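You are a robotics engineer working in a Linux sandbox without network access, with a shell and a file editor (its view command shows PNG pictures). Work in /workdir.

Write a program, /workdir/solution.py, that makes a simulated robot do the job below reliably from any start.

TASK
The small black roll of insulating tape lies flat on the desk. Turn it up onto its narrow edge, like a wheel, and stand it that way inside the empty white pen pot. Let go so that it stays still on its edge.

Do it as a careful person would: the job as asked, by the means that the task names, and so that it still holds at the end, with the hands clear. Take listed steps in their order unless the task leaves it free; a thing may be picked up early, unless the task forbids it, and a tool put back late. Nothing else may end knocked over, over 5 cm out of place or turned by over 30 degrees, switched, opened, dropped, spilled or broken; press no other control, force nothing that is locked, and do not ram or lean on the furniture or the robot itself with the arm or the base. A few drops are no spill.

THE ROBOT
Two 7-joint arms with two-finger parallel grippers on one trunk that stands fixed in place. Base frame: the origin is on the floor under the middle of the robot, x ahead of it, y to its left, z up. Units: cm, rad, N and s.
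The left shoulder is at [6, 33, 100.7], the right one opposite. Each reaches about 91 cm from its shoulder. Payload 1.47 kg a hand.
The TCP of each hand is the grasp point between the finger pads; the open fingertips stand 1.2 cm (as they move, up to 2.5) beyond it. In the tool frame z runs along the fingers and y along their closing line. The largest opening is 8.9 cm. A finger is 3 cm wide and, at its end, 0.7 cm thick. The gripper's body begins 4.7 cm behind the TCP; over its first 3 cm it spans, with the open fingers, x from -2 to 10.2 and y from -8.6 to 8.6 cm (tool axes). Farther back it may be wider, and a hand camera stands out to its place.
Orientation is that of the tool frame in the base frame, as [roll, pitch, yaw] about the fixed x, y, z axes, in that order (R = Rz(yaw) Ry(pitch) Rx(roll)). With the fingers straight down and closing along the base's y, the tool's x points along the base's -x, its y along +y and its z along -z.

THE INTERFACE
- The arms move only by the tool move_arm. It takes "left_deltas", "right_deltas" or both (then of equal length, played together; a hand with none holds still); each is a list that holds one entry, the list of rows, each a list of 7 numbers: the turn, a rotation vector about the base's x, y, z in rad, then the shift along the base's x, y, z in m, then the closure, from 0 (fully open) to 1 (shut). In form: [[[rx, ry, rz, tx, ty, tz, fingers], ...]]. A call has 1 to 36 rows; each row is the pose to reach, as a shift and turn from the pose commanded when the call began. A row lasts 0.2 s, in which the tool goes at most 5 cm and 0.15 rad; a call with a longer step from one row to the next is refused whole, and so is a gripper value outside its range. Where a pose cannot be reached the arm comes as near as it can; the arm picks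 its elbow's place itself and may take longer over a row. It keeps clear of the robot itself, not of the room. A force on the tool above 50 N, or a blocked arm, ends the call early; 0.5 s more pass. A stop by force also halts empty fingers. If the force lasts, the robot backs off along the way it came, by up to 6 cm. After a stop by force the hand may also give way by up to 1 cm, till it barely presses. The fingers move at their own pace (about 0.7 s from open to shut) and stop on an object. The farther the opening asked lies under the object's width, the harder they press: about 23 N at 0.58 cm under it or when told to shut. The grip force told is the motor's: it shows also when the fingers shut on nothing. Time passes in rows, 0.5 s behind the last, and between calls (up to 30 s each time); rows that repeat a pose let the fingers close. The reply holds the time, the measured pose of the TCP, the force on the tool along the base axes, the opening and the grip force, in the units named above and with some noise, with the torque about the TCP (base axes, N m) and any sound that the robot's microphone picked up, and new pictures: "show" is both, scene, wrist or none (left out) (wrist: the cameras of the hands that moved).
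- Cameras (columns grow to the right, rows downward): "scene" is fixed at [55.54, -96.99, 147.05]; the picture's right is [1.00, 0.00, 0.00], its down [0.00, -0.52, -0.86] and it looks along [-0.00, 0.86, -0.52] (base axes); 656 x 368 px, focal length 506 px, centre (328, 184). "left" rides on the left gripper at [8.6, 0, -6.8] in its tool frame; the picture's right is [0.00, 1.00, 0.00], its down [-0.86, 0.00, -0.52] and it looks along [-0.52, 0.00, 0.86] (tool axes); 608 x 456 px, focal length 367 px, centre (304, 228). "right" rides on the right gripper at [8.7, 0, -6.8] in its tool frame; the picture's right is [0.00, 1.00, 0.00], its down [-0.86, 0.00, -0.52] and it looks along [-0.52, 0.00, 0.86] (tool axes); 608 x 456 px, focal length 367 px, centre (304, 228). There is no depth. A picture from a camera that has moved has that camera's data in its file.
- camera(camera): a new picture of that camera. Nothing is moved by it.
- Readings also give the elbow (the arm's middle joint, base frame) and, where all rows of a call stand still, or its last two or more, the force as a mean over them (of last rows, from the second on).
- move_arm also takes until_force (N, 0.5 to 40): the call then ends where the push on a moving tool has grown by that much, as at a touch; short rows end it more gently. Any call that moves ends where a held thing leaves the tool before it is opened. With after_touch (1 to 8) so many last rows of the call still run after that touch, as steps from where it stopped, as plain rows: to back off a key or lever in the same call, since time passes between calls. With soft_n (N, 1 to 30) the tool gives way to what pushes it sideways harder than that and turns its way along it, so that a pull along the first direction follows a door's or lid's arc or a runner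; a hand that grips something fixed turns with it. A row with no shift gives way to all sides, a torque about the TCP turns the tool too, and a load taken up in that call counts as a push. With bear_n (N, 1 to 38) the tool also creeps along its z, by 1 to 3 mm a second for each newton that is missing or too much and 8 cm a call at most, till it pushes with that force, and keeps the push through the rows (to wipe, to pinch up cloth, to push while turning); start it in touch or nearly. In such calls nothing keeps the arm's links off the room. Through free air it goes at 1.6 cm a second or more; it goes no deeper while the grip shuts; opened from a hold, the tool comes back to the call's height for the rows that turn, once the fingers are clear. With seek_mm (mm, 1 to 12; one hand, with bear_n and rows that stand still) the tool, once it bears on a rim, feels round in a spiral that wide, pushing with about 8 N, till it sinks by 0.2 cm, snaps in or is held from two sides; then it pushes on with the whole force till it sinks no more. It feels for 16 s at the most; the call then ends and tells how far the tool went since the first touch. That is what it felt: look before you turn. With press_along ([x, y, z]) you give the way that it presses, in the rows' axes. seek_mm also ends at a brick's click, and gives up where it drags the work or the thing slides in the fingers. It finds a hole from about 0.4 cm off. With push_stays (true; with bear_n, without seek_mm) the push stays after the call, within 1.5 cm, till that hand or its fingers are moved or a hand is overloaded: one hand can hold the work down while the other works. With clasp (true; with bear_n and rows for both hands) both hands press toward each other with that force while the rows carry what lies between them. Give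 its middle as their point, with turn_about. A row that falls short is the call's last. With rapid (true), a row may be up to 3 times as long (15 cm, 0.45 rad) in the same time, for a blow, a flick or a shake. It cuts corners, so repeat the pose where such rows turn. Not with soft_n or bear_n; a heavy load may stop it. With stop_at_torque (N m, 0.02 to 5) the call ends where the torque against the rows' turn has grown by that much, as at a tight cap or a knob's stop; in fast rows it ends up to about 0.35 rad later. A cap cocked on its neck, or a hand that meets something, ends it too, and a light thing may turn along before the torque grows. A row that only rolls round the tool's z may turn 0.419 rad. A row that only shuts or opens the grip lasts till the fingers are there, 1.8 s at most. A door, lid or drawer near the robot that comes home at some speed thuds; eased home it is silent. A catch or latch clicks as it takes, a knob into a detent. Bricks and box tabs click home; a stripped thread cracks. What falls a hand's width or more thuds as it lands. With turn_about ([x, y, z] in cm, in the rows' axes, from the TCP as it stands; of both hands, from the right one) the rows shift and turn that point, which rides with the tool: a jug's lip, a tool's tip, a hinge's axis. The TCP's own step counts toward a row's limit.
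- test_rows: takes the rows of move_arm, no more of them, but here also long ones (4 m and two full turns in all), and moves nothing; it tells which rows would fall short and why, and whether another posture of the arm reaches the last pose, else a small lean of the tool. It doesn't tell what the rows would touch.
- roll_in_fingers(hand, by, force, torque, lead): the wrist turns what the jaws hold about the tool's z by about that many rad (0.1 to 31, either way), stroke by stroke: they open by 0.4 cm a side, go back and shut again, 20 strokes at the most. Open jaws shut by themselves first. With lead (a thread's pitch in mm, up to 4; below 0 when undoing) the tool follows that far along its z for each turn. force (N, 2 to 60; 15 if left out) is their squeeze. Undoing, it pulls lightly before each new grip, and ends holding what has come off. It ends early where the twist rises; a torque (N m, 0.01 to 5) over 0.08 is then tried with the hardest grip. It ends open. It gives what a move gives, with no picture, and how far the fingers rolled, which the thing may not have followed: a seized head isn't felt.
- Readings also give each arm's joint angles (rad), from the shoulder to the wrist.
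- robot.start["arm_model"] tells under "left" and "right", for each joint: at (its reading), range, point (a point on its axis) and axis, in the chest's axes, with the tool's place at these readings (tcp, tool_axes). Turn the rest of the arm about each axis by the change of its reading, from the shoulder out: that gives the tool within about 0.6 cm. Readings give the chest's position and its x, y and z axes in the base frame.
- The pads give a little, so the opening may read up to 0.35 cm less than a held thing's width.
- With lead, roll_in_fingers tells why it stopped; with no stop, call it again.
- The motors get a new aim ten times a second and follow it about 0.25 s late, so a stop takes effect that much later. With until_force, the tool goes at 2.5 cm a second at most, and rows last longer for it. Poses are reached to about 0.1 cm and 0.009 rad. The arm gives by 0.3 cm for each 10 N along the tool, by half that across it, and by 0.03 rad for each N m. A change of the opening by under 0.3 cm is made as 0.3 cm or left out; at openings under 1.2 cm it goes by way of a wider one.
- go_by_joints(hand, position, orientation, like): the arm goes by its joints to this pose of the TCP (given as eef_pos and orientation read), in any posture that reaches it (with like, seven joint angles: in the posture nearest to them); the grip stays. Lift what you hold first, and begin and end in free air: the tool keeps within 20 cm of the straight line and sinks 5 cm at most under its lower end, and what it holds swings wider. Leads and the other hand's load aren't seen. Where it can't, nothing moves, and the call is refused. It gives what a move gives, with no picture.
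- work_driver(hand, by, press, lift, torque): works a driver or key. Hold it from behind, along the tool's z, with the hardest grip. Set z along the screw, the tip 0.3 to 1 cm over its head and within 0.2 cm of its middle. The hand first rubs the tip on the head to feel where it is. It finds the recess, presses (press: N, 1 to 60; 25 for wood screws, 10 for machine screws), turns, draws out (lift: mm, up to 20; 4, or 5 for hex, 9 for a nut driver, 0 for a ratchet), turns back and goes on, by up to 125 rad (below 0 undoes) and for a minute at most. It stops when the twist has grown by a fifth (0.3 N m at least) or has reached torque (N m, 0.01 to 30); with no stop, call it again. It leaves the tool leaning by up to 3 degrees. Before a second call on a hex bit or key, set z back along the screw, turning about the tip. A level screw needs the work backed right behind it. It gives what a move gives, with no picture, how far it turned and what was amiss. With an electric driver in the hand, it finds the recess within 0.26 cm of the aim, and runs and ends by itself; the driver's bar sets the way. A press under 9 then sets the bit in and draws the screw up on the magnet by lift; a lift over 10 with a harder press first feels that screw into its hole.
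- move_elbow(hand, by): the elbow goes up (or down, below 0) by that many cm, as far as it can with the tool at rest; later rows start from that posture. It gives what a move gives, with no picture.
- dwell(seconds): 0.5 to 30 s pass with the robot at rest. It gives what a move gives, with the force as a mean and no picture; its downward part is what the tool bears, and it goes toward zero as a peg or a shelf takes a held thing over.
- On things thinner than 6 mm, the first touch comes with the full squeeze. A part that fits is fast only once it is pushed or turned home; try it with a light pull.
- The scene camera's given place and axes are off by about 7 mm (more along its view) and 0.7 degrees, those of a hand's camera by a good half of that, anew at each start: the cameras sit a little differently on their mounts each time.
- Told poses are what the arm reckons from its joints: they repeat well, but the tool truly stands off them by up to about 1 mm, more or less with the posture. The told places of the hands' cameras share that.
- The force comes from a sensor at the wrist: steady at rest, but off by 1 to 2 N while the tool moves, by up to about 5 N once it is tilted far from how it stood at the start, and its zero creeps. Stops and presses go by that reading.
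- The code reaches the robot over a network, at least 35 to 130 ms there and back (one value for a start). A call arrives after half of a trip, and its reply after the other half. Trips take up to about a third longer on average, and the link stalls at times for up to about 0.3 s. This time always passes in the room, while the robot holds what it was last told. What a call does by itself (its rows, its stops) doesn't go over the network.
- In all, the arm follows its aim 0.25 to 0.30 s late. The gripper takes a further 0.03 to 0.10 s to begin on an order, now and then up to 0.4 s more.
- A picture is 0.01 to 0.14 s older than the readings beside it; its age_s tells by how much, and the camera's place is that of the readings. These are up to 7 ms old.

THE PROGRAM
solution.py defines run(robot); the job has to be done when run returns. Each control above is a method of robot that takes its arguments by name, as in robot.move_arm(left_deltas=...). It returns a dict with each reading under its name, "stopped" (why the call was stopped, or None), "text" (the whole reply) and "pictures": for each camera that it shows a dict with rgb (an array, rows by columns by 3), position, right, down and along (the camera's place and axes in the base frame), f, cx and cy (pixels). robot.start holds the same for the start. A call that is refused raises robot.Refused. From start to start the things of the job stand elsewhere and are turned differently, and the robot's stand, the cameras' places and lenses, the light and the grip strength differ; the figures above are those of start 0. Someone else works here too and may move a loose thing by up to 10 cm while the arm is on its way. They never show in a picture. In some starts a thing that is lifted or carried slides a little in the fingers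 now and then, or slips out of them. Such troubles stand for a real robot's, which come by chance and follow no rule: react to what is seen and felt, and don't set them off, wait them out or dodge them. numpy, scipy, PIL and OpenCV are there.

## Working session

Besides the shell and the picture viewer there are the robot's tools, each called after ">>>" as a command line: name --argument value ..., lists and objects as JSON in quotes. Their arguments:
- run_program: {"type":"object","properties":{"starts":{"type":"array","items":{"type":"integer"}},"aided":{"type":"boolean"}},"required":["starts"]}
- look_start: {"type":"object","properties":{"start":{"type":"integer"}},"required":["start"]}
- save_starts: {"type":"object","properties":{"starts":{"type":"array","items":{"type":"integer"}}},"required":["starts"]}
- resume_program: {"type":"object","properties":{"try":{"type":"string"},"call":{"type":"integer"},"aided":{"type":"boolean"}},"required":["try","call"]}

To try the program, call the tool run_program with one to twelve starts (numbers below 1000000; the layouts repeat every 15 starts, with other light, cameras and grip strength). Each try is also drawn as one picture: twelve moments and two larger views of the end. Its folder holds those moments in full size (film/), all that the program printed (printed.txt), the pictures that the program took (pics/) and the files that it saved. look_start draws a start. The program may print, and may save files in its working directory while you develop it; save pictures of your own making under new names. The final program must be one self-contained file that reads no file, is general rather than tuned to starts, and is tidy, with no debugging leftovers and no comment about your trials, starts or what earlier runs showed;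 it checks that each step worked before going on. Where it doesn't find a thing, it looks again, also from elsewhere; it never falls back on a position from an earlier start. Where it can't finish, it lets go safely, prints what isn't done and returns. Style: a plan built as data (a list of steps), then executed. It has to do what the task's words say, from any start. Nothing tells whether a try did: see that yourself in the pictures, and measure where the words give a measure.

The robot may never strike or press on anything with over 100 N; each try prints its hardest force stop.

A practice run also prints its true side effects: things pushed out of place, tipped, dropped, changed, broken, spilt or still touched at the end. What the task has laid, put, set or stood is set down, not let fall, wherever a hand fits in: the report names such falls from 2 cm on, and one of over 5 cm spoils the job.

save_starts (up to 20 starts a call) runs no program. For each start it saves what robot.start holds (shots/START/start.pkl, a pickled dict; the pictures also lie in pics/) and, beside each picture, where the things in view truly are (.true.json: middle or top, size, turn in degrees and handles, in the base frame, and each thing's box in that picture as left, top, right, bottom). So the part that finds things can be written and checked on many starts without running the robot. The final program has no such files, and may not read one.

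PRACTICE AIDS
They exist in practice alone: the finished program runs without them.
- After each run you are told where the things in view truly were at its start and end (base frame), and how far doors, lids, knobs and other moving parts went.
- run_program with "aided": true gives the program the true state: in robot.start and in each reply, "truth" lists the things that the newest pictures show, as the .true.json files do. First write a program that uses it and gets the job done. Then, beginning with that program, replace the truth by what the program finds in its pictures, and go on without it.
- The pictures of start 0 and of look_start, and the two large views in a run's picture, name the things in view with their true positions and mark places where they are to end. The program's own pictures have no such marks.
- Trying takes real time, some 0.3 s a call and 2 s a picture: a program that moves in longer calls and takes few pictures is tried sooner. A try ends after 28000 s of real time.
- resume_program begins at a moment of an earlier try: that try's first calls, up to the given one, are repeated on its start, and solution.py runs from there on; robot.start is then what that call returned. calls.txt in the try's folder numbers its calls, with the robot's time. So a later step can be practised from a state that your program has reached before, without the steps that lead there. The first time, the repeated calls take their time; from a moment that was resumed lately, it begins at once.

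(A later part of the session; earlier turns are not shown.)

View /workdir/m_right.png

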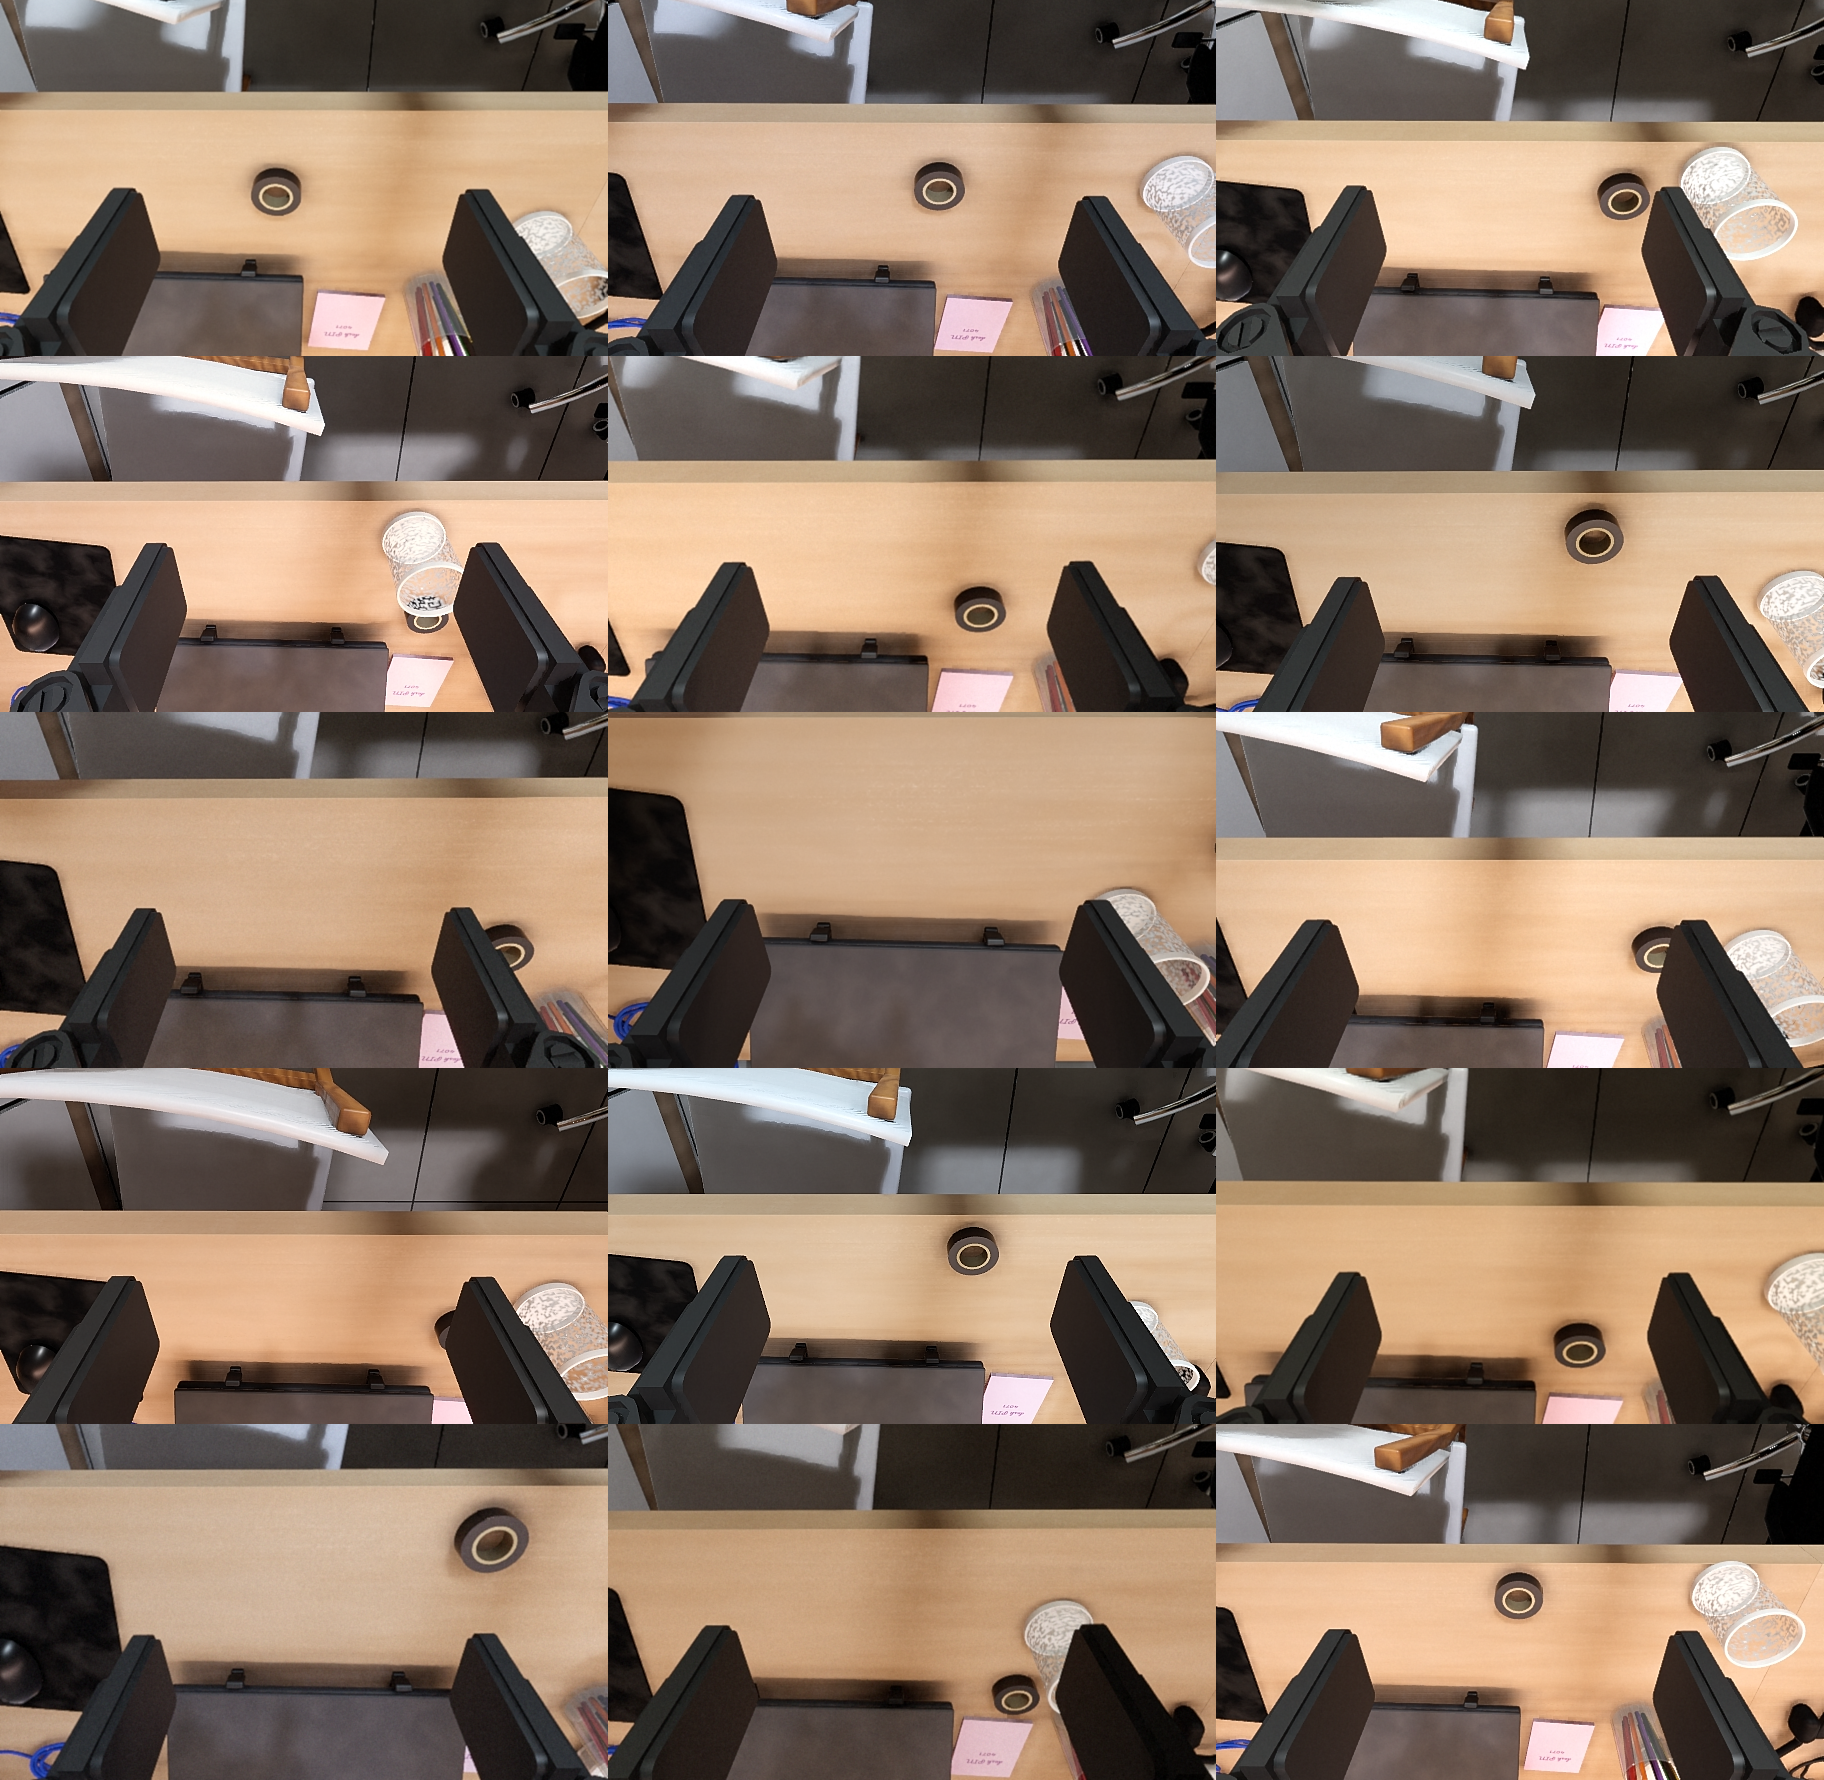

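View /workdir/m_grip.png

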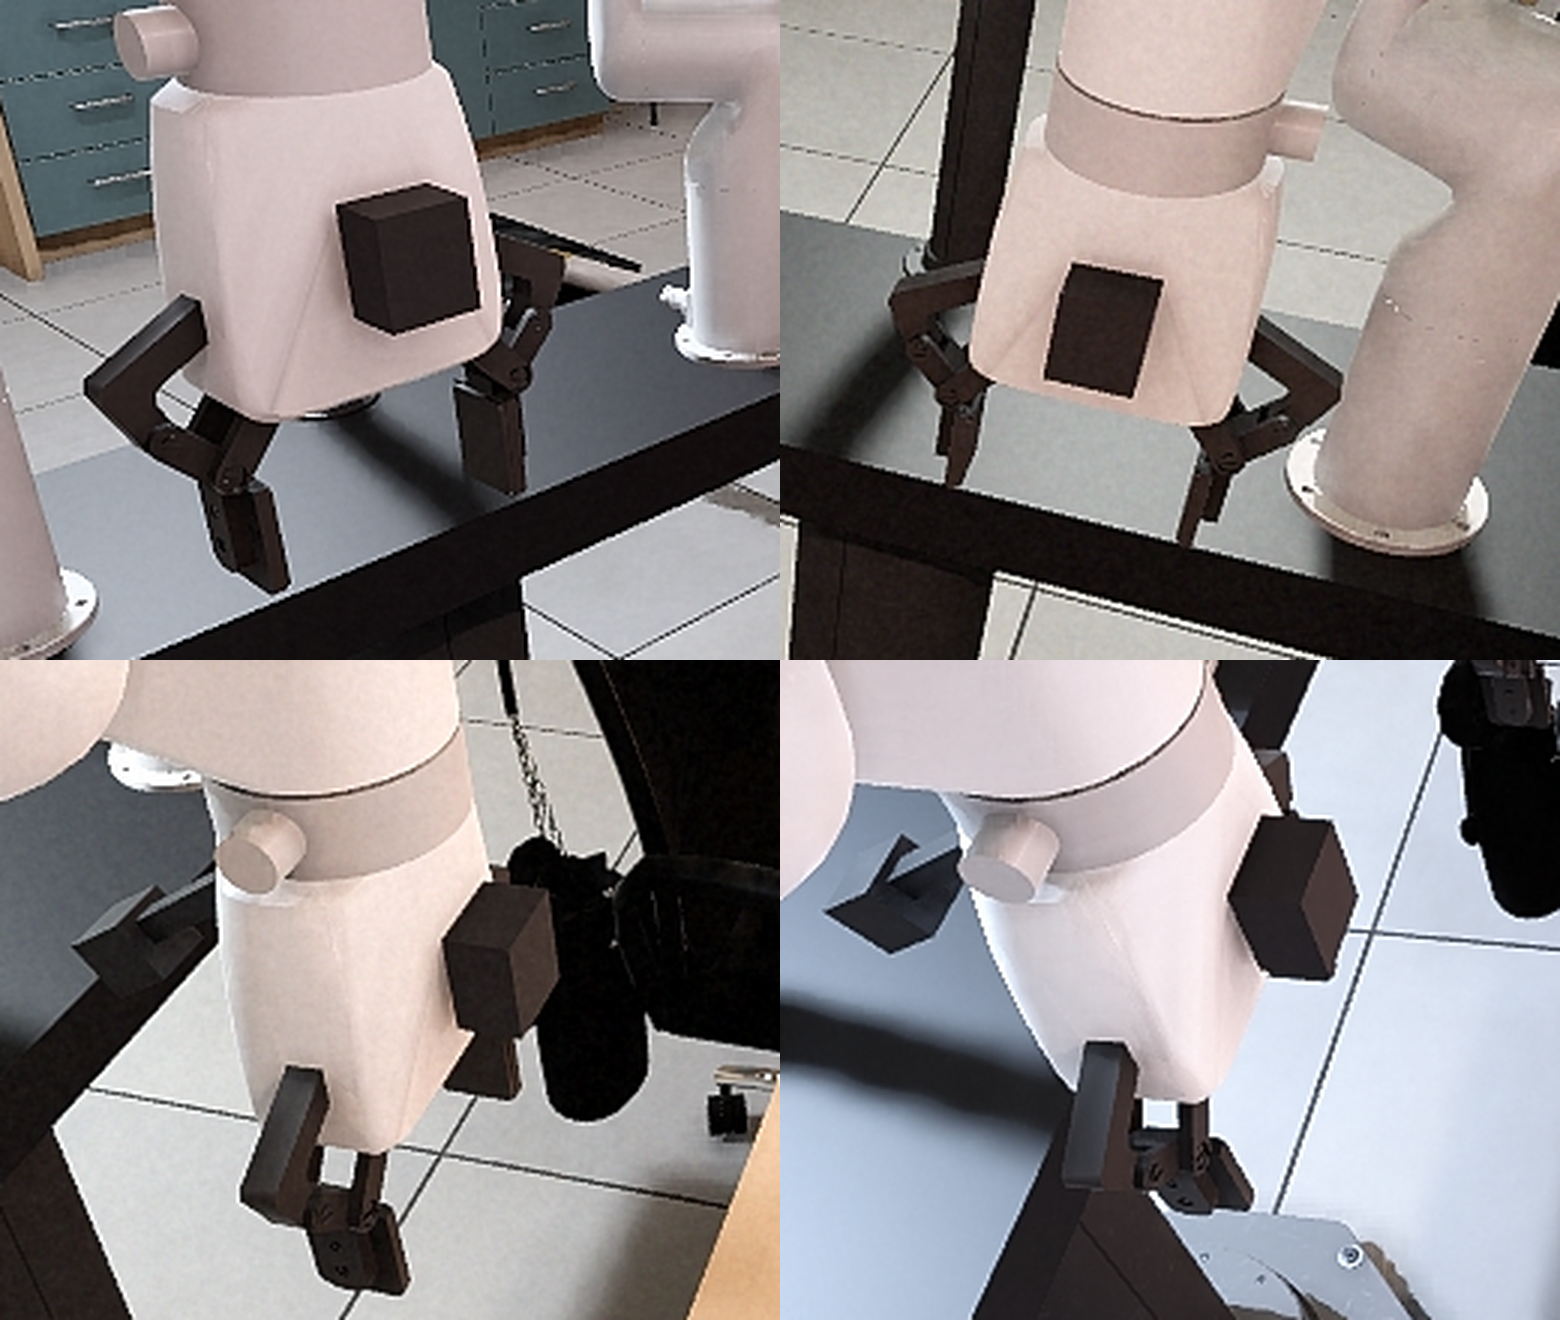

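```bash
mkdir -p /workdir/dev; cd /workdir; cat > dev/explib.py <<'EOF'
import numpy as np, pickle, time
from scipy.spatial.transform import Rotation as Rot
DOWN=np.diag([-1.,1,-1])
def ori(psi,th,roll=0):
    return Rot.from_euler('ZYX',[psi,-th,roll],degrees=True).as_matrix()@DOWN
class B:
    def __init__(s,robot):
        s.r=robot; s.last=robot.start; s.grip={'left':0.,'right':0.}; s.shots=[]
    def pose(s,h):
        return np.array(s.last[h+'_eef_pos']),Rot.from_euler('xyz',s.last[h+'_orientation']).as_matrix()
    def go(s,h,p=None,R=None,w=None,v=3.0,om=0.12,hold=1,**kw):
        p0,R0=s.pose(h)
        p=p0 if p is None else np.array(p,float); R=R0 if R is None else R
        rv=Rot.from_matrix(R@R0.T).as_rotvec(); d=p-p0
        n=max(1,int(np.ceil(max(np.linalg.norm(d)/v,np.linalg.norm(rv)/om))))
        n=min(n,36-hold)
        if w is not None: s.grip[h]=float(np.clip(1-w/8.9,0,1))
        rows=[[*(rv*t),*(d*t/100),s.grip[h]] for t in list(np.arange(1,n+1)/n)+[1]*hold]
        s.last=s.r.move_arm(**{h+'_deltas':[[list(map(float,r)) for r in rows]]},**kw)
        p1,R1=s.pose(h)
        print(h,'t',s.last['time'],'at',p1,'err',np.round(p1-p,2),round(Rot.from_matrix(R@R1.T).magnitude(),4),'w',s.last[h+'_opening'],s.last[h+'_gripper_force'],'F',s.last[h+'_force'],s.last['stopped'])
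    def shot(s,c,tag=''):
        r=s.r.camera(camera=c)
        s.shots.append(dict(tag=tag,cam=c,pic=r['pictures'][c],read={k:v for k,v in s.last.items() if k!='pictures'},truth=r.get('truth')))
        return r
    def save(s):
        pickle.dump(s.shots,open('shots.pkl','wb'))
def truth(r,name):
    t=r['truth']
    if isinstance(t,dict): t=t['things']
    for x in t:
        if x['name']==name and 'centre' in x: return x
EOF
cat dev/explib.py > solution.py; cat >> solution.py <<'EOF'
def run(robot):
    b=B(robot)
    print(robot.start['truth'])
    import os; print(os.getcwd())
    T=np.array(truth(robot.start,'insulating tape')['centre']); P=np.array(truth(robot.start,'pen pot')['centre'])
    cam=np.array([8.6,0,-6.8]); al=np.array([-0.40,0,0.917])
    for h,X,dist in (('right',T,19),('left',P+[0,0,4],19)):
        home=b.pose(h)
        for psi,th in ((0,0),(0,-24),(60,0),(-60,0),(0,15)):
            R=ori(psi,th)
            b.go(h,X-R@(cam+al*dist),R); r=b.shot(h,'obj')
        b.go(h,*home)
    print(r['text']); print(r.keys())
    print(b.last['text'])
    t=robot.test_rows(left_deltas=[[[0,0,0,0.2,0,0,0],[0,0,0,0.4,0,0,0]]]); print(t)
    # hand geometry: the left camera looks at the right hand
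    RL=ori(-90,59)
    b.go('left',[62,15,112],RL)
    for psi,w in ((90,8.9),(90,1.9),(0,8.9),(-90,6.2)):
        b.go('right',[62,-10,96],ori(psi,0),w=w,hold=4); b.shot('left','hand'); b.shot('right','fing')
    b.save()
EOF
```

```text
(no output)
```

>>> run_program --starts '[1]' --aided true

```text
start 1: the program ran to its end; ended at 47 s after 36 calls; force stops 0; side effects: bucket bag is still touched; picture: runs/002_start1/film.png
truly, at the start (base frame, cm): insulating tape middle [62.6, -17.7, 76.9], turned 38.0 degrees; pen pot top [62.5, 11.9, 76.4], turned 70.0 degrees; pen pot middle [62.5, 11.9, 80.9], turned 70.0 degrees
truly, at the end (base frame, cm): insulating tape middle [62.6, -17.7, 76.9], turned 38.0 degrees; fineliner pen middle [82.1, -0.3, 84.1], turned -145.0 degrees; fineliner pen middle [81.6, 1.4, 84.4], turned 179.0 degrees; fineliner pen middle [83.5, -1.5, 85.0], turned -109.0 degrees; fineliner pen middle [82.1, 3.2, 84.7], turned 143.0 degrees; pen pot middle [62.5, 11.9, 80.9], turned 70.0 degrees; fineliner pen middle [85.3, -1.4, 84.1], turned -73.0 degrees; fineliner pen middle [83.6, 4.3, 85.0], turned 107.0 degrees; fineliner pen middle [86.9, -0.4, 85.0], turned -37.0 degrees; fineliner pen middle [85.4, 4.1, 84.1], turned 71.0 degrees; fineliner pen middle [87.5, 1.3, 84.7], turned -1.0 degrees; pen cup middle [84.5, 1.4, 80.7], turned -90.0 degrees; fineliner pen middle [86.9, 3.1, 84.4], turned 35.0 degrees; notepad middle [93.2, -11.0, 76.3], turned -96.0 degrees; grey laptop lid middle [87.1, -35.6, 83.5], turned to -0.0 degrees (shut 0.0, open 100.0); laptop charging plug middle [98.1, -21.2, 88.2], turned -92.0 degrees
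truly, parts that move: grey laptop lid turns from 0 (shut) to 100 (open) degrees: -0 at the start, -0 to -0 on the way, -0 at the end; keyboard number pad three key slides from 0 (shut) to 2 (open) mm: -0 at the start, -0 to -0 on the way, -0 at the end
now the measured one
left t 32.8 at [ 43.26  16.64 102.7 ] err [ 0.06  0.04 -0.1 ] 0.0058 w 8.89 0.0 F [0.0, -0.1, 0.2] None
taken
dict_keys(['stopped', 'text', 'taken', 'truth', 'pictures'])
time: 32.8
left_eef_pos: [43.26, 16.64, 102.7]
left_orientation: [-3.138, 0.0, 3.133]
left_force: [0.0, -0.1, 0.2]
left_ft_torque: [0.03, -0.01, -0.01]
left_opening: 8.89
left_gripper_force: 0.0
left_joint angles: [-0.764, 1.471, 2.238, 1.993, -1.155, 2.114, -1.768]
left_elbow: [29.61, 50.0, 106.9]
right_eef_pos: [41.33, -20.94, 105.58]
right_orientation: [3.138, 0.003, 3.138]
right_force: [0.1, 0.0, -0.1]
right_ft_torque: [0.0, 0.02, -0.01]
right_opening: 8.89
right_gripper_force: 0.0
right_joint angles: [2.215, -1.395, -0.843, 2.026, -1.03, 2.103, -1.822]
right_elbow: [26.1, -53.21, 109.28]
left joints allow a turn about the tool's z of: [1.396, -5.585]
the left upper arm leant on something, up to 16 N
chest position: [-0.01, 0.02, 100.71]
chest axes: [[1.0, 0.0001, 0.0], [-0.0001, 1.0, 0.0], [0.0, 0.0, 1.0]]
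stops so far: 1
{'stopped': None, 'text': 'left hand would fall short: row 2 (row 2: the arm is stretched; short by 12.8 cm and 0.0 rad; no clear posture reaches the last pose from here)', 'left hand would fall short': 'row 2 (row 2: the arm is stretched; short by 12.8 cm and 0.0 rad; no clear posture reaches the last pose from here)', 'truth': [{'name': 'insulating tape', 'centre': [62.6, -17.7, 76.9], 'size': [6.2, 6.2, 1.9], 'yaw': 38.0, 'tilt': 0, 'foot_top_z': [76.0, 77.9]}, {'name': 'pen pot', 'top': [62.5, 11.9, 76.4], 'size': [5.5, 5.5], 'yaw': 70.0}, {'name': 'pen pot', 'centre': [62.5, 11.9, 80.9], 'size': [8.0, 8.0, 9.8], 'yaw': 70.0, 'tilt': 0, 'foot_top_z': [76.0, 85.8]}, {'name': 'fineliner pen', 'centre': [82.1, 3.2, 84.7], 'size': [0.9, 0.7, 16.2], 'yaw': 143.0, 'tilt': 9, 'foot_top_z': [76.6, 92.7]}], 'pictures': {}}
left t 34.5 at [ 46.72  16.33 104.4 ] err [-15.28   1.33  -7.6 ] 1.4829 w 8.89 0.1 F [-0.1, 0.0, 0.2] stopped in row 5 (left hand): the arm was blocked (upper arm on something outside); the commanded pose is now the measured one
right t 37.1 at [ 55.51 -13.54  99.04] err [-6.49 -3.54  3.04] 0.4992 w 8.89 0.0 F [0.0, 0.1, -0.1] None
right t 38.9 at [ 55.45 -13.46  99.03] err [-6.55 -3.46  3.03] 0.4992 w 1.85 0.0 F [-0.1, 0.0, 0.0] None
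right t 42.5 at [61.99 -9.98 95.99] err [-0.01  0.02 -0.01] 0.0064 w 8.89 0.1 F [0.0, -0.2, 0.2] None
right t 47.1 at [62.01 -9.98 96.  ] err [0.01 0.02 0.  ] 0.0072 w 6.19 0.0 F [0.0, 0.0, 0.0] None
```

View /workdir/runs/002_start1/film.png

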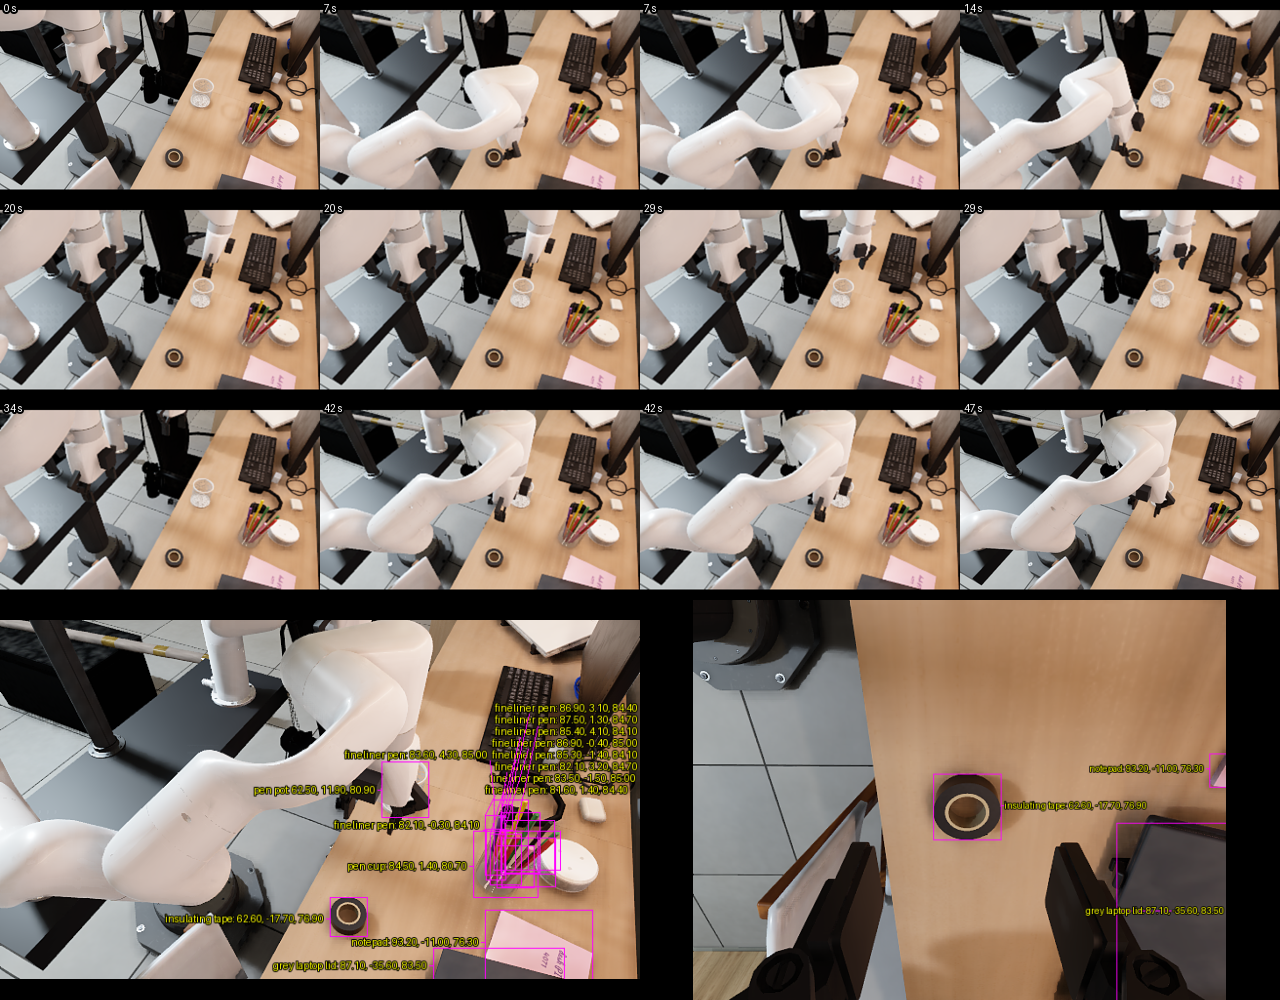

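```bash
cd /workdir/runs/002_start1; ls . pics film | head -90 | tr '\n' ' '; sed -n 2,16p printed.txt | cut -c1-260; head -8 calls.txt | cut -c1-200; python -c "
import pickle
for s in pickle.load(open('shots.pkl','rb')):
    r=s['read']; print(s['tag'],s['cam'],r['left_joint angles'],r['left_elbow'],r['right_joint angles'],r['right_elbow'])
"
```

```text
.: calls.txt film film.png pics printed.txt shots.pkl solution.py  film: 00_0s.png 01_7s.png 02_7s.png 03_14s.png 04_20s.png 05_20s.png 06_29s.png 07_29s.png 08_34s.png 09_42s.png 10_42s.png 11_47s.png  pics: 000_left.json 000_left.png 000_right.json 000_right.png 000_scene.json 000_scene.png 002_right.json 002_right.png 004_right.json 004_right.png 007_right.json 007_right.png 009_right.json 009_right.png 012_right.json 012_right.png 016_left.json 016_left.png 018_left.json 018_left.png 020_left.json 020_left.png 023_left.json 023_left.png 025_left.json 025_left.png 031_left.json 031_left.png 032_right.json 032_right.png 034_left.json 034_left.png 035_right.json 035_right.png 038_left.json 038_left.png 039_right.json 039_right.png 041_left.json 041_left.png 042_right.json 042_right.png /workdir/runs/002_start1
right t 2.9 at [ 63.6  -17.69  87.52] err [ 0.    0.01 -0.  ] 0.0017 w 8.89 0.0 F [-0.1, -0.2, 0.0] None
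right t 4.7 at [ 66.83 -17.65  86.47] err [-1.    0.05  0.27] 0.1 w 8.89 0.0 F [-0.3, -0.3, 0.9] None
right t 7.3 at [ 64.01 -17.11  87.32] err [ 0.91 -0.28 -0.2 ] 0.2474 w 8.89 0.0 F [0.0, -0.6, 0.4] None
right t 11.6 at [ 63.06 -18.54  87.5 ] err [-0.04  0.03 -0.02] 0.005 w 8.89 0.1 F [0.0, 0.0, -0.2] None
right t 14.4 at [ 60.8  -17.72  87.41] err [-0.02 -0.02 -0.01] 0.0052 w 8.89 0.0 F [0.1, 0.2, -0.9] None
right t 17.2 at [ 41.31 -20.89 105.63] err [0.   0.04 0.06] 0.0037 w 8.89 0.0 F [0.2, 0.0, 0.1] None
left t 19.7 at [63.47 11.9  95.5 ] err [-0.03  0.   -0.02] 0.0042 w 8.89 0.0 F [0.0, 0.0, -0.2] None
left t 21.3 at [65.98 11.88 94.77] err [-1.75 -0.02  0.57] 0.1809 w 8.89 0.1 F [-0.1, -0.2, 0.3] None
left t 24.2 at [62.96 12.82 95.53] err [-0.04  0.05  0.01] 0.0055 w 8.89 0.2 F [0.2, 0.0, 0.1] None
left t 28.6 at [63.07 11.28 95.54] err [0.07 0.25 0.02] 0.1587 w 8.89 0.0 F [0.0, 0.5, 0.1] None
left t 30.4 at [62.1  11.33 95.46] err [ 1.38 -0.57  0.04] 0.5746 w 8.89 0.1 F [0.2, -0.1, 0.1] stopped in row 5 (left hand): the arm was blocked (upper arm on something outside); the commanded pose is now the measured one
left t 32.8 at [ 43.26  16.64 102.7 ] err [ 0.06  0.04 -0.1 ] 0.0058 w 8.89 0.0 F [0.0, -0.1, 0.2] None
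taken
dict_keys(['stopped', 'text', 'taken', 'truth', 'pictures'])
1 2.9 s move_arm
2 3.1 s camera
3 4.7 s move_arm
4 4.8 s camera
5 7.3 s move_arm
6 7.5 s camera
7 11.6 s move_arm
8 11.7 s camera
obj right [0.691, -0.251, -0.248, 2.119, -0.063, 1.267, -2.674] [5.0, 35.49, 130.3] [2.693, -0.731, -2.201, 1.59, -0.632, 1.15, -2.503] [27.6, -38.71, 120.42]
obj right [0.691, -0.251, -0.248, 2.119, -0.063, 1.267, -2.674] [5.0, 35.49, 130.3] [3.054, -1.21, -2.136, 0.67, -0.768, 1.822, -2.663] [34.7, -31.1, 108.4]
obj right [0.691, -0.251, -0.248, 2.119, -0.063, 1.267, -2.674] [5.0, 35.49, 130.3] [2.637, -1.538, -1.292, 1.381, -1.548, 1.918, -3.063] [34.01, -42.71, 103.09]
obj right [0.691, -0.251, -0.248, 2.119, -0.063, 1.267, -2.674] [5.0, 35.49, 130.3] [2.513, -1.567, -1.279, 1.555, -1.571, 1.866, -1.164] [32.72, -46.09, 102.3]
obj right [0.691, -0.251, -0.248, 2.119, -0.063, 1.267, -2.674] [5.0, 35.49, 130.3] [2.323, -1.588, -1.316, 1.936, -1.73, 1.698, -2.065] [29.69, -50.9, 101.53]
obj left [0.545, 0.517, -0.262, 1.391, 0.136, 1.253, -2.871] [22.8, 24.39, 123.71] [2.217, -1.393, -0.843, 2.025, -1.03, 2.105, -1.82] [26.1, -53.21, 109.28]
obj left [0.36, 1.03, -0.19, 0.504, 0.227, 1.843, -2.859] [32.29, 24.1, 111.28] [2.215, -1.395, -0.843, 2.026, -1.03, 2.103, -1.822] [26.1, -53.21, 109.28]
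obj left [0.681, 0.508, -0.456, 1.44, 0.234, 1.244, -1.894] [21.71, 23.19, 123.99] [2.215, -1.395, -0.843, 2.026, -1.03, 2.103, -1.822] [26.1, -53.21, 109.28]
obj left [-0.375, 1.452, 1.97, 1.316, -1.552, 1.981, -3.061] [34.6, 39.09, 106.23] [2.215, -1.395, -0.843, 2.026, -1.03, 2.103, -1.822] [26.1, -53.21, 109.28]
obj left [-0.478, 1.485, 1.977, 1.515, -1.585, 1.911, -2.658] [34.02, 42.1, 105.29] [2.215, -1.395, -0.843, 2.026, -1.03, 2.103, -1.822] [26.1, -53.21, 109.28]
hand left [-0.796, 1.566, 2.3, 2.021, -1.285, 2.023, -2.1] [29.29, 51.2, 104.41] [2.662, -1.573, -0.953, 1.621, -1.539, 2.185, -3.063] [34.01, -42.71, 103.69]
fing right [-0.796, 1.566, 2.3, 2.021, -1.285, 2.023, -2.1] [29.29, 51.2, 104.41] [2.662, -1.573, -0.953, 1.621, -1.539, 2.185, -3.063] [34.01, -42.71, 103.69]
hand left [-0.796, 1.566, 2.3, 2.021, -1.283, 2.023, -2.1] [29.29, 51.2, 104.41] [2.662, -1.573, -0.955, 1.623, -1.538, 2.185, -3.06] [34.01, -42.71, 103.69]
fing right [-0.796, 1.566, 2.3, 2.021, -1.283, 2.023, -2.1] [29.29, 51.2, 104.41] [2.662, -1.573, -0.955, 1.623, -1.538, 2.185, -3.06] [34.01, -42.71, 103.69]
hand left [-0.798, 1.566, 2.3, 2.021, -1.283, 2.023, -2.1] [29.29, 51.2, 104.41] [2.817, -1.525, -1.061, 1.339, -1.651, 2.072, -2.138] [35.09, -37.91, 104.6]
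fing right [-0.798, 1.566, 2.3, 2.021, -1.283, 2.023, -2.1] [29.29, 51.2, 104.41] [2.817, -1.525, -1.061, 1.339, -1.651, 2.072, -2.138] [35.09, -37.91, 104.6]
hand left [-0.798, 1.566, 2.3, 2.021, -1.283, 2.021, -2.1] [29.29, 51.2, 104.41] [2.836, -1.559, -1.014, 1.337, -1.696, 2.107, -0.571] [35.3, -37.49, 103.81]
fing right [-0.798, 1.566, 2.3, 2.021, -1.283, 2.021, -2.1] [29.29, 51.2, 104.41] [2.836, -1.559, -1.014, 1.337, -1.696, 2.107, -0.571] [35.3, -37.49, 103.81]
```

```bash
cd /workdir; cat > dev/mont.py <<'EOF'
import sys,numpy as np
from PIL import Image
def mont(ims,out,cols=3,scale=1):
    ims=[np.asarray(i)[...,:3] for i in ims]
    h=max(i.shape[0] for i in ims);w=max(i.shape[1] for i in ims)
    rows=(len(ims)+cols-1)//cols
    M=np.zeros((rows*h,cols*w,3),np.uint8)
    for k,i in enumerate(ims): M[k//cols*h:k//cols*h+i.shape[0],k%cols*w:k%cols*w+i.shape[1]]=i
    im=Image.fromarray(M)
    if scale!=1: im=im.resize((int(im.width*scale),int(im.height*scale)),Image.LANCZOS)
    im.save(out)
if __name__=='__main__':
    mont([Image.open(f).convert('RGB') for f in sys.argv[4:]],sys.argv[1],int(sys.argv[2]),float(sys.argv[3]))
EOF
cd runs/002_start1/pics; python ../../../dev/mont.py /workdir/v.png 3 1 002_right.png 004_right.png 035_right.png 016_left.png 018_left.png 042_right.png; cd /workdir; python -c "
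import pickle
for i in range(15):
    s=pickle.load(open(f'shots/{i}/start.pkl','rb'))
    import numpy as np
    from scipy.spatial.transform import Rotation as Rot
    o=[]
    for h in ('left','right'):
        R=Rot.from_euler('xyz',s[h+'_orientation']).as_matrix(); p=s['pictures'][h]
        o+=[np.round(R.T@(p['position']-s[h+'_eef_pos']),2),np.round(R.T@p['along'],3)]
    print(i,s['left_joint angles'],s['right_joint angles'],*o)
"
```

```text
0 [0.691, -0.248, -0.244, 2.117, -0.063, 1.265, -2.67] [1.471, -0.454, -0.871, 2.058, -0.347, 1.398, -2.426] [ 8.57 -0.01 -6.78] [-0.515 -0.001  0.857] [ 8.73 -0.18 -6.78] [-0.516 -0.     0.857]
1 [0.691, -0.251, -0.248, 2.119, -0.063, 1.267, -2.674] [1.388, -0.585, -0.808, 2.126, -0.414, 1.454, -2.419] [ 8.61 -0.03 -6.79] [-0.516  0.001  0.856] [ 8.73 -0.09 -6.75] [-0.516  0.002  0.857]
2 [0.688, -0.204, -0.236, 2.185, -0.052, 1.157, -2.665] [1.309, -0.716, -0.768, 2.229, -0.475, 1.482, -2.417] [ 8.6  0.  -6.8] [-0.517 -0.001  0.856] [ 8.69 -0.15 -6.73] [-0.518 -0.001  0.856]
3 [0.552, -0.106, -0.049, 2.091, -0.005, 1.161, -2.635] [1.41, -0.538, -0.812, 2.063, -0.384, 1.473, -2.428] [ 8.61 -0.02 -6.78] [-0.518  0.     0.855] [ 8.69 -0.16 -6.75] [-0.516  0.001  0.856]
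4 [0.665, -0.356, -0.274, 2.155, -0.096, 1.333, -2.709] [1.454, -0.332, -0.895, 2.119, -0.271, 1.246, -2.468] [ 8.25 -0.03 -6.27] [-0.515 -0.     0.857] [ 8.71 -0.15 -6.72] [-0.516  0.001  0.856]
5 [0.656, -0.387, -0.278, 2.171, -0.106, 1.344, -2.719] [1.408, -0.522, -0.857, 2.183, -0.398, 1.337, -2.423] [ 8.59 -0.04 -6.77] [-0.517 -0.     0.856] [ 8.68 -0.12 -6.74] [-0.516 -0.001  0.856]
6 [1.62, -0.475, -1.199, 2.087, -0.461, 1.269, -2.531] [-0.97, 0.698, 1.47, 1.674, -0.702, 1.428, -2.552] [ 8.61 -0.06 -6.77] [-0.518  0.002  0.855] [ 8.69 -0.11 -6.75] [-0.517  0.     0.856]
7 [0.689, -0.253, -0.237, 1.99, -0.059, 1.398, -2.672] [1.758, -0.571, -1.478, 1.82, -0.579, 1.41, -2.74] [ 8.63 -0.02 -6.79] [-0.516  0.001  0.856] [ 8.71 -0.09 -6.78] [-0.515  0.     0.857]
8 [1.108, -0.658, -0.62, 2.152, -0.361, 1.553, -2.536] [0.586, -0.108, -0.07, 1.988, -0.009, 1.26, -2.623] [ 8.61 -0.04 -6.79] [-0.518  0.     0.855] [ 8.7  -0.14 -6.73] [-0.518  0.     0.855]
9 [0.668, -0.356, -0.278, 2.199, -0.099, 1.286, -2.707] [1.585, -0.581, -1.14, 2.047, -0.532, 1.391, -2.519] [ 8.61 -0.04 -6.8 ] [-0.517  0.001  0.856] [ 8.71 -0.14 -6.77] [-0.516 -0.     0.856]
10 [2.187, -0.621, -1.644, 1.758, -0.634, 1.377, -2.471] [1.447, -0.497, -0.85, 2.077, -0.37, 1.417, -2.423] [ 8.61 -0.03 -6.81] [-0.518 -0.001  0.855] [ 8.7  -0.12 -6.78] [-0.518 -0.     0.856]
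11 [1.356, -0.424, -0.923, 2.154, -0.356, 1.271, -2.559] [1.457, -0.312, -0.918, 2.171, -0.267, 1.176, -2.473] [ 8.6  -0.01 -6.78] [-0.518 -0.001  0.856] [ 8.72 -0.12 -6.73] [-0.518 -0.     0.855]
12 [0.71, -0.117, -0.201, 2.061, -0.024, 1.196, -2.621] [1.906, -0.782, -1.44, 1.782, -0.775, 1.511, -2.566] [ 8.59 -0.02 -6.81] [-0.516  0.001  0.856] [ 8.7  -0.12 -6.74] [-0.517  0.     0.856]
13 [0.679, -0.302, -0.251, 2.046, -0.073, 1.388, -2.691] [0.963, -0.185, -0.449, 2.009, -0.08, 1.302, -2.597] [ 8.61 -0.03 -6.8 ] [-0.518  0.003  0.855] [ 8.69 -0.15 -6.74] [-0.518  0.001  0.856]
14 [0.559, -0.115, -0.047, 1.948, -0.005, 1.309, -2.627] [1.452, -0.461, -0.838, 1.993, -0.339, 1.475, -2.436] [ 8.58 -0.   -6.79] [-0.52  -0.002  0.854] [ 8.7  -0.15 -6.74] [-0.52  -0.001  0.854]
```

View /workdir/v.png

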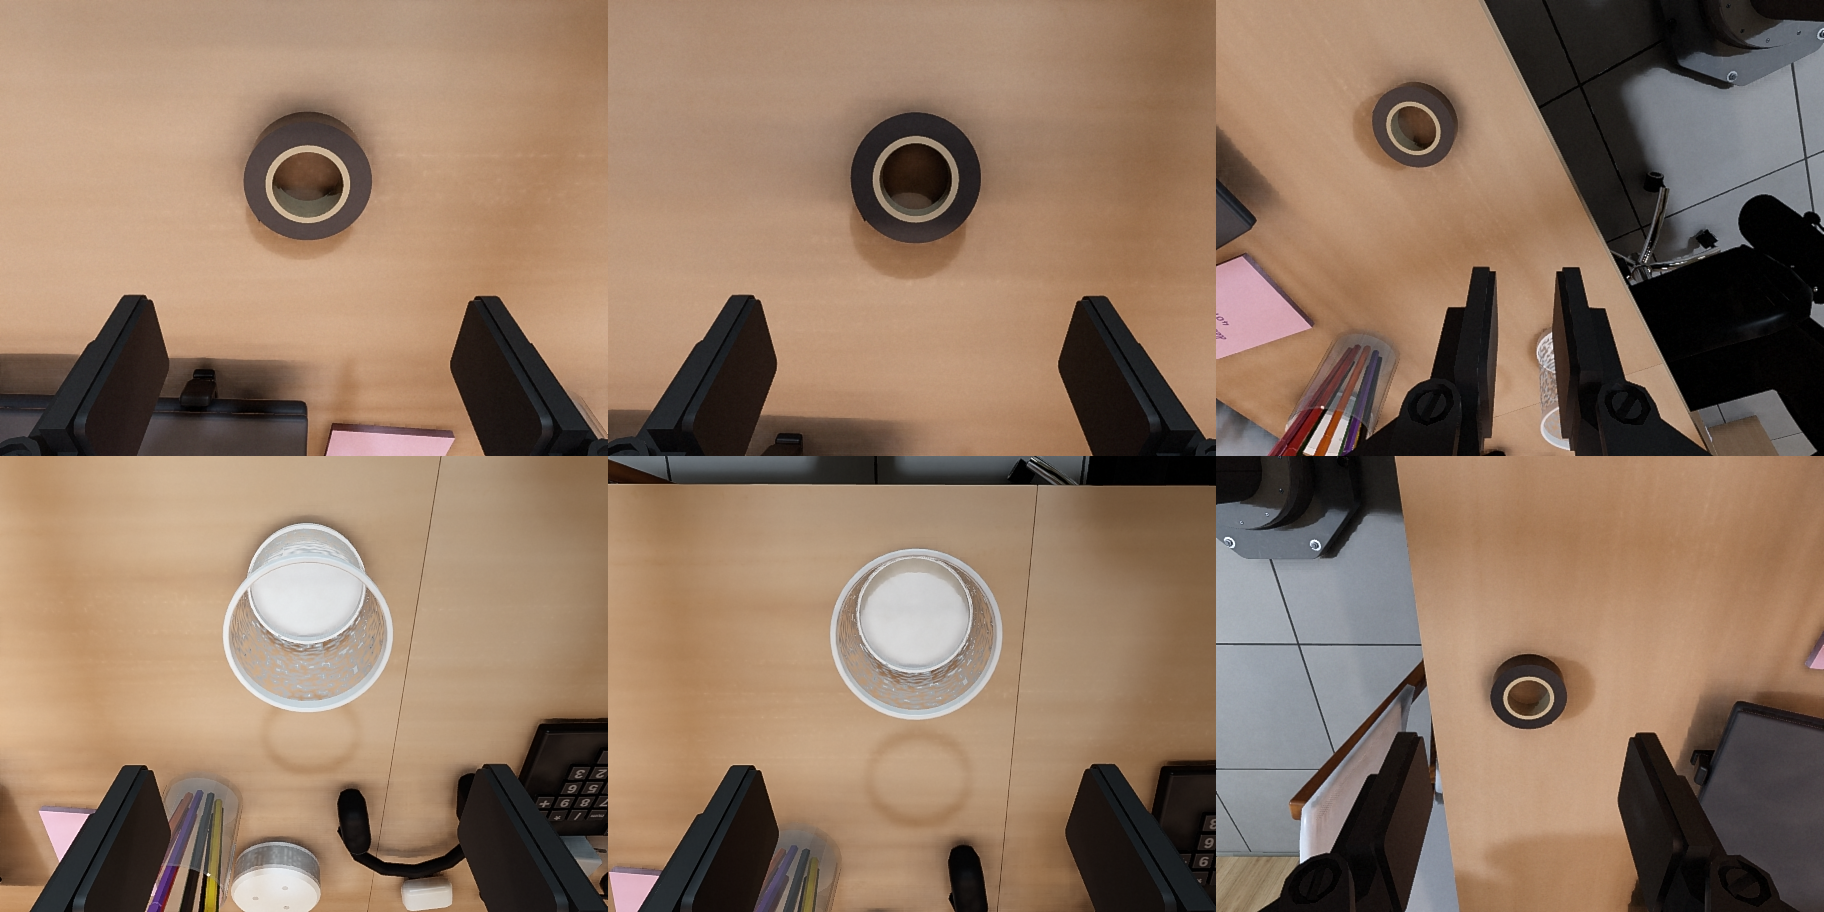

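```bash
cd /workdir; cat >> dev/explib.py <<'EOF'
class Kin:
    def __init__(s,start,h):
        m=start['arm_model'][h]; A=np.array(start['chest axes']).T; o=np.array(start['chest position'])
        s.at=np.array(m['at']); s.rng=np.array(m['range'])
        s.pt=np.array(m['point'])@A.T+o; ax=np.array(m['axis'])@A.T; s.ax=ax/np.linalg.norm(ax,axis=1)[:,None]
        s.tcp=A@np.array(m['tcp'])+o; s.R=Rot.from_matrix(A@np.array(m['tool_axes']).T).as_matrix()
    def fk(s,q):
        q=np.atleast_2d(q); n=len(q); R=np.tile(np.eye(3),(n,1,1)); t=np.zeros((n,3)); P=[];A=[]
        for j in range(7):
            p=R@s.pt[j]+t; P.append(p); A.append(R@s.ax[j])
            R=R@Rot.from_rotvec(np.outer(q[:,j]-s.at[j],s.ax[j])).as_matrix(); t=p-R@s.pt[j]
        return R@s.tcp+t,R@s.R,np.stack(P,1),np.stack(A,1)
    def ik(s,p,R):
        p=np.atleast_2d(p).astype(float); R=R.reshape(-1,3,3); n=len(p)
        d=p-s.pt[0]; q=np.tile([0,0.2,0,1.7,0,1.1,0.],(n,1)); q[:,0]=np.arctan2(d[:,1],d[:,0])*s.ax[0,2]
        _,R0,_,_=s.fk(q); M=np.swapaxes(R0,1,2)@R
        q[:,6]=np.arctan2(M[:,1,0]-M[:,0,1],M[:,0,0]+M[:,1,1])*np.sign(s.ax[6]@s.R[:,2])
        for it in range(40):
            t,Rc,P,A=s.fk(q)
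            e=np.hstack([(p-t)/30,Rot.from_matrix(R@np.swapaxes(Rc,1,2)).as_rotvec()])
            J=np.concatenate([np.cross(A,t[:,None]-P)/30,A],2); J[:,2]=0
            dq=(J@np.linalg.solve(np.swapaxes(J,1,2)@J+1e-3*np.eye(6),e[...,None]))[...,0]
            q+=dq*np.minimum(1,0.3/(np.abs(dq).max(1,keepdims=True)+1e-9))
        q[:,6]=(q[:,6]+np.pi)%(2*np.pi)-np.pi
        return q,np.linalg.norm(e,axis=1)
def jump(b,h,p,R):
    k=Kin(b.r.start,h); q,e=k.ik(p,R)
    b.last=b.r.go_by_joints(hand=h,position=[float(x) for x in p],orientation=[float(x) for x in Rot.from_matrix(R).as_euler('xyz')],like=[float(x) for x in q[0]])
    p1,R1=b.pose(h)
    print('jump',h,b.last['time'],np.round(q[0],2),round(e[0],4),'got',b.last[h+'_joint angles'],'err',np.round(p1-p,2),round(Rot.from_matrix(R@R1.T).magnitude(),4),'fkerr',np.round(k.fk(b.last[h+'_joint angles'])[0][0]-p1,2),b.last['stopped'])
EOF
cat dev/explib.py > solution.py; cat >> solution.py <<'EOF'
def run(robot):
    b=B(robot)
    T=np.array(truth(robot.start,'insulating tape')['centre']); P=np.array(truth(robot.start,'pen pot')['centre'])
    jump(b,'right',[55,-20,100],ori(-10,0))
    jump(b,'left',[55,20,105],ori(10,0))
    jump(b,'left',[60,14,108],ori(90,-59))
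    print(b.last['text'])
    b.shot('left','x')
    jump(b,'left',[60,12,104],ori(90,-110))
    for psi,w in ((-90,7.6),(-90,2.0),(-180,2.0),(90,8.9)):
        jump(b,'right',[60,-14,92],ori(psi,0))
        b.go('right',w=w,hold=4); b.shot('left','hand'); b.shot('right','fing')
    jump(b,'right',[55,-20,100],ori(-180,-20))
    jump(b,'left',[P[0],P[1],100],ori(10,0))
    jump(b,'right',[P[0],P[1]-20,88],ori(-90,-100))
    for w in (1.9,2.4,3.0):
        b.go('left',[P[0],P[1],90],ori(90,0),w=w,hold=4)
        b.go('left',[P[0],P[1],86],ori(90,0))
        b.go('left',[P[0],P[1],81.5],ori(90,0),v=0.15,until_force=2.5)
        b.shot('right','probe')
    b.go('left',[P[0],P[1],95],ori(90,0))
    b.save()
EOF
```

```text
(no output)
```

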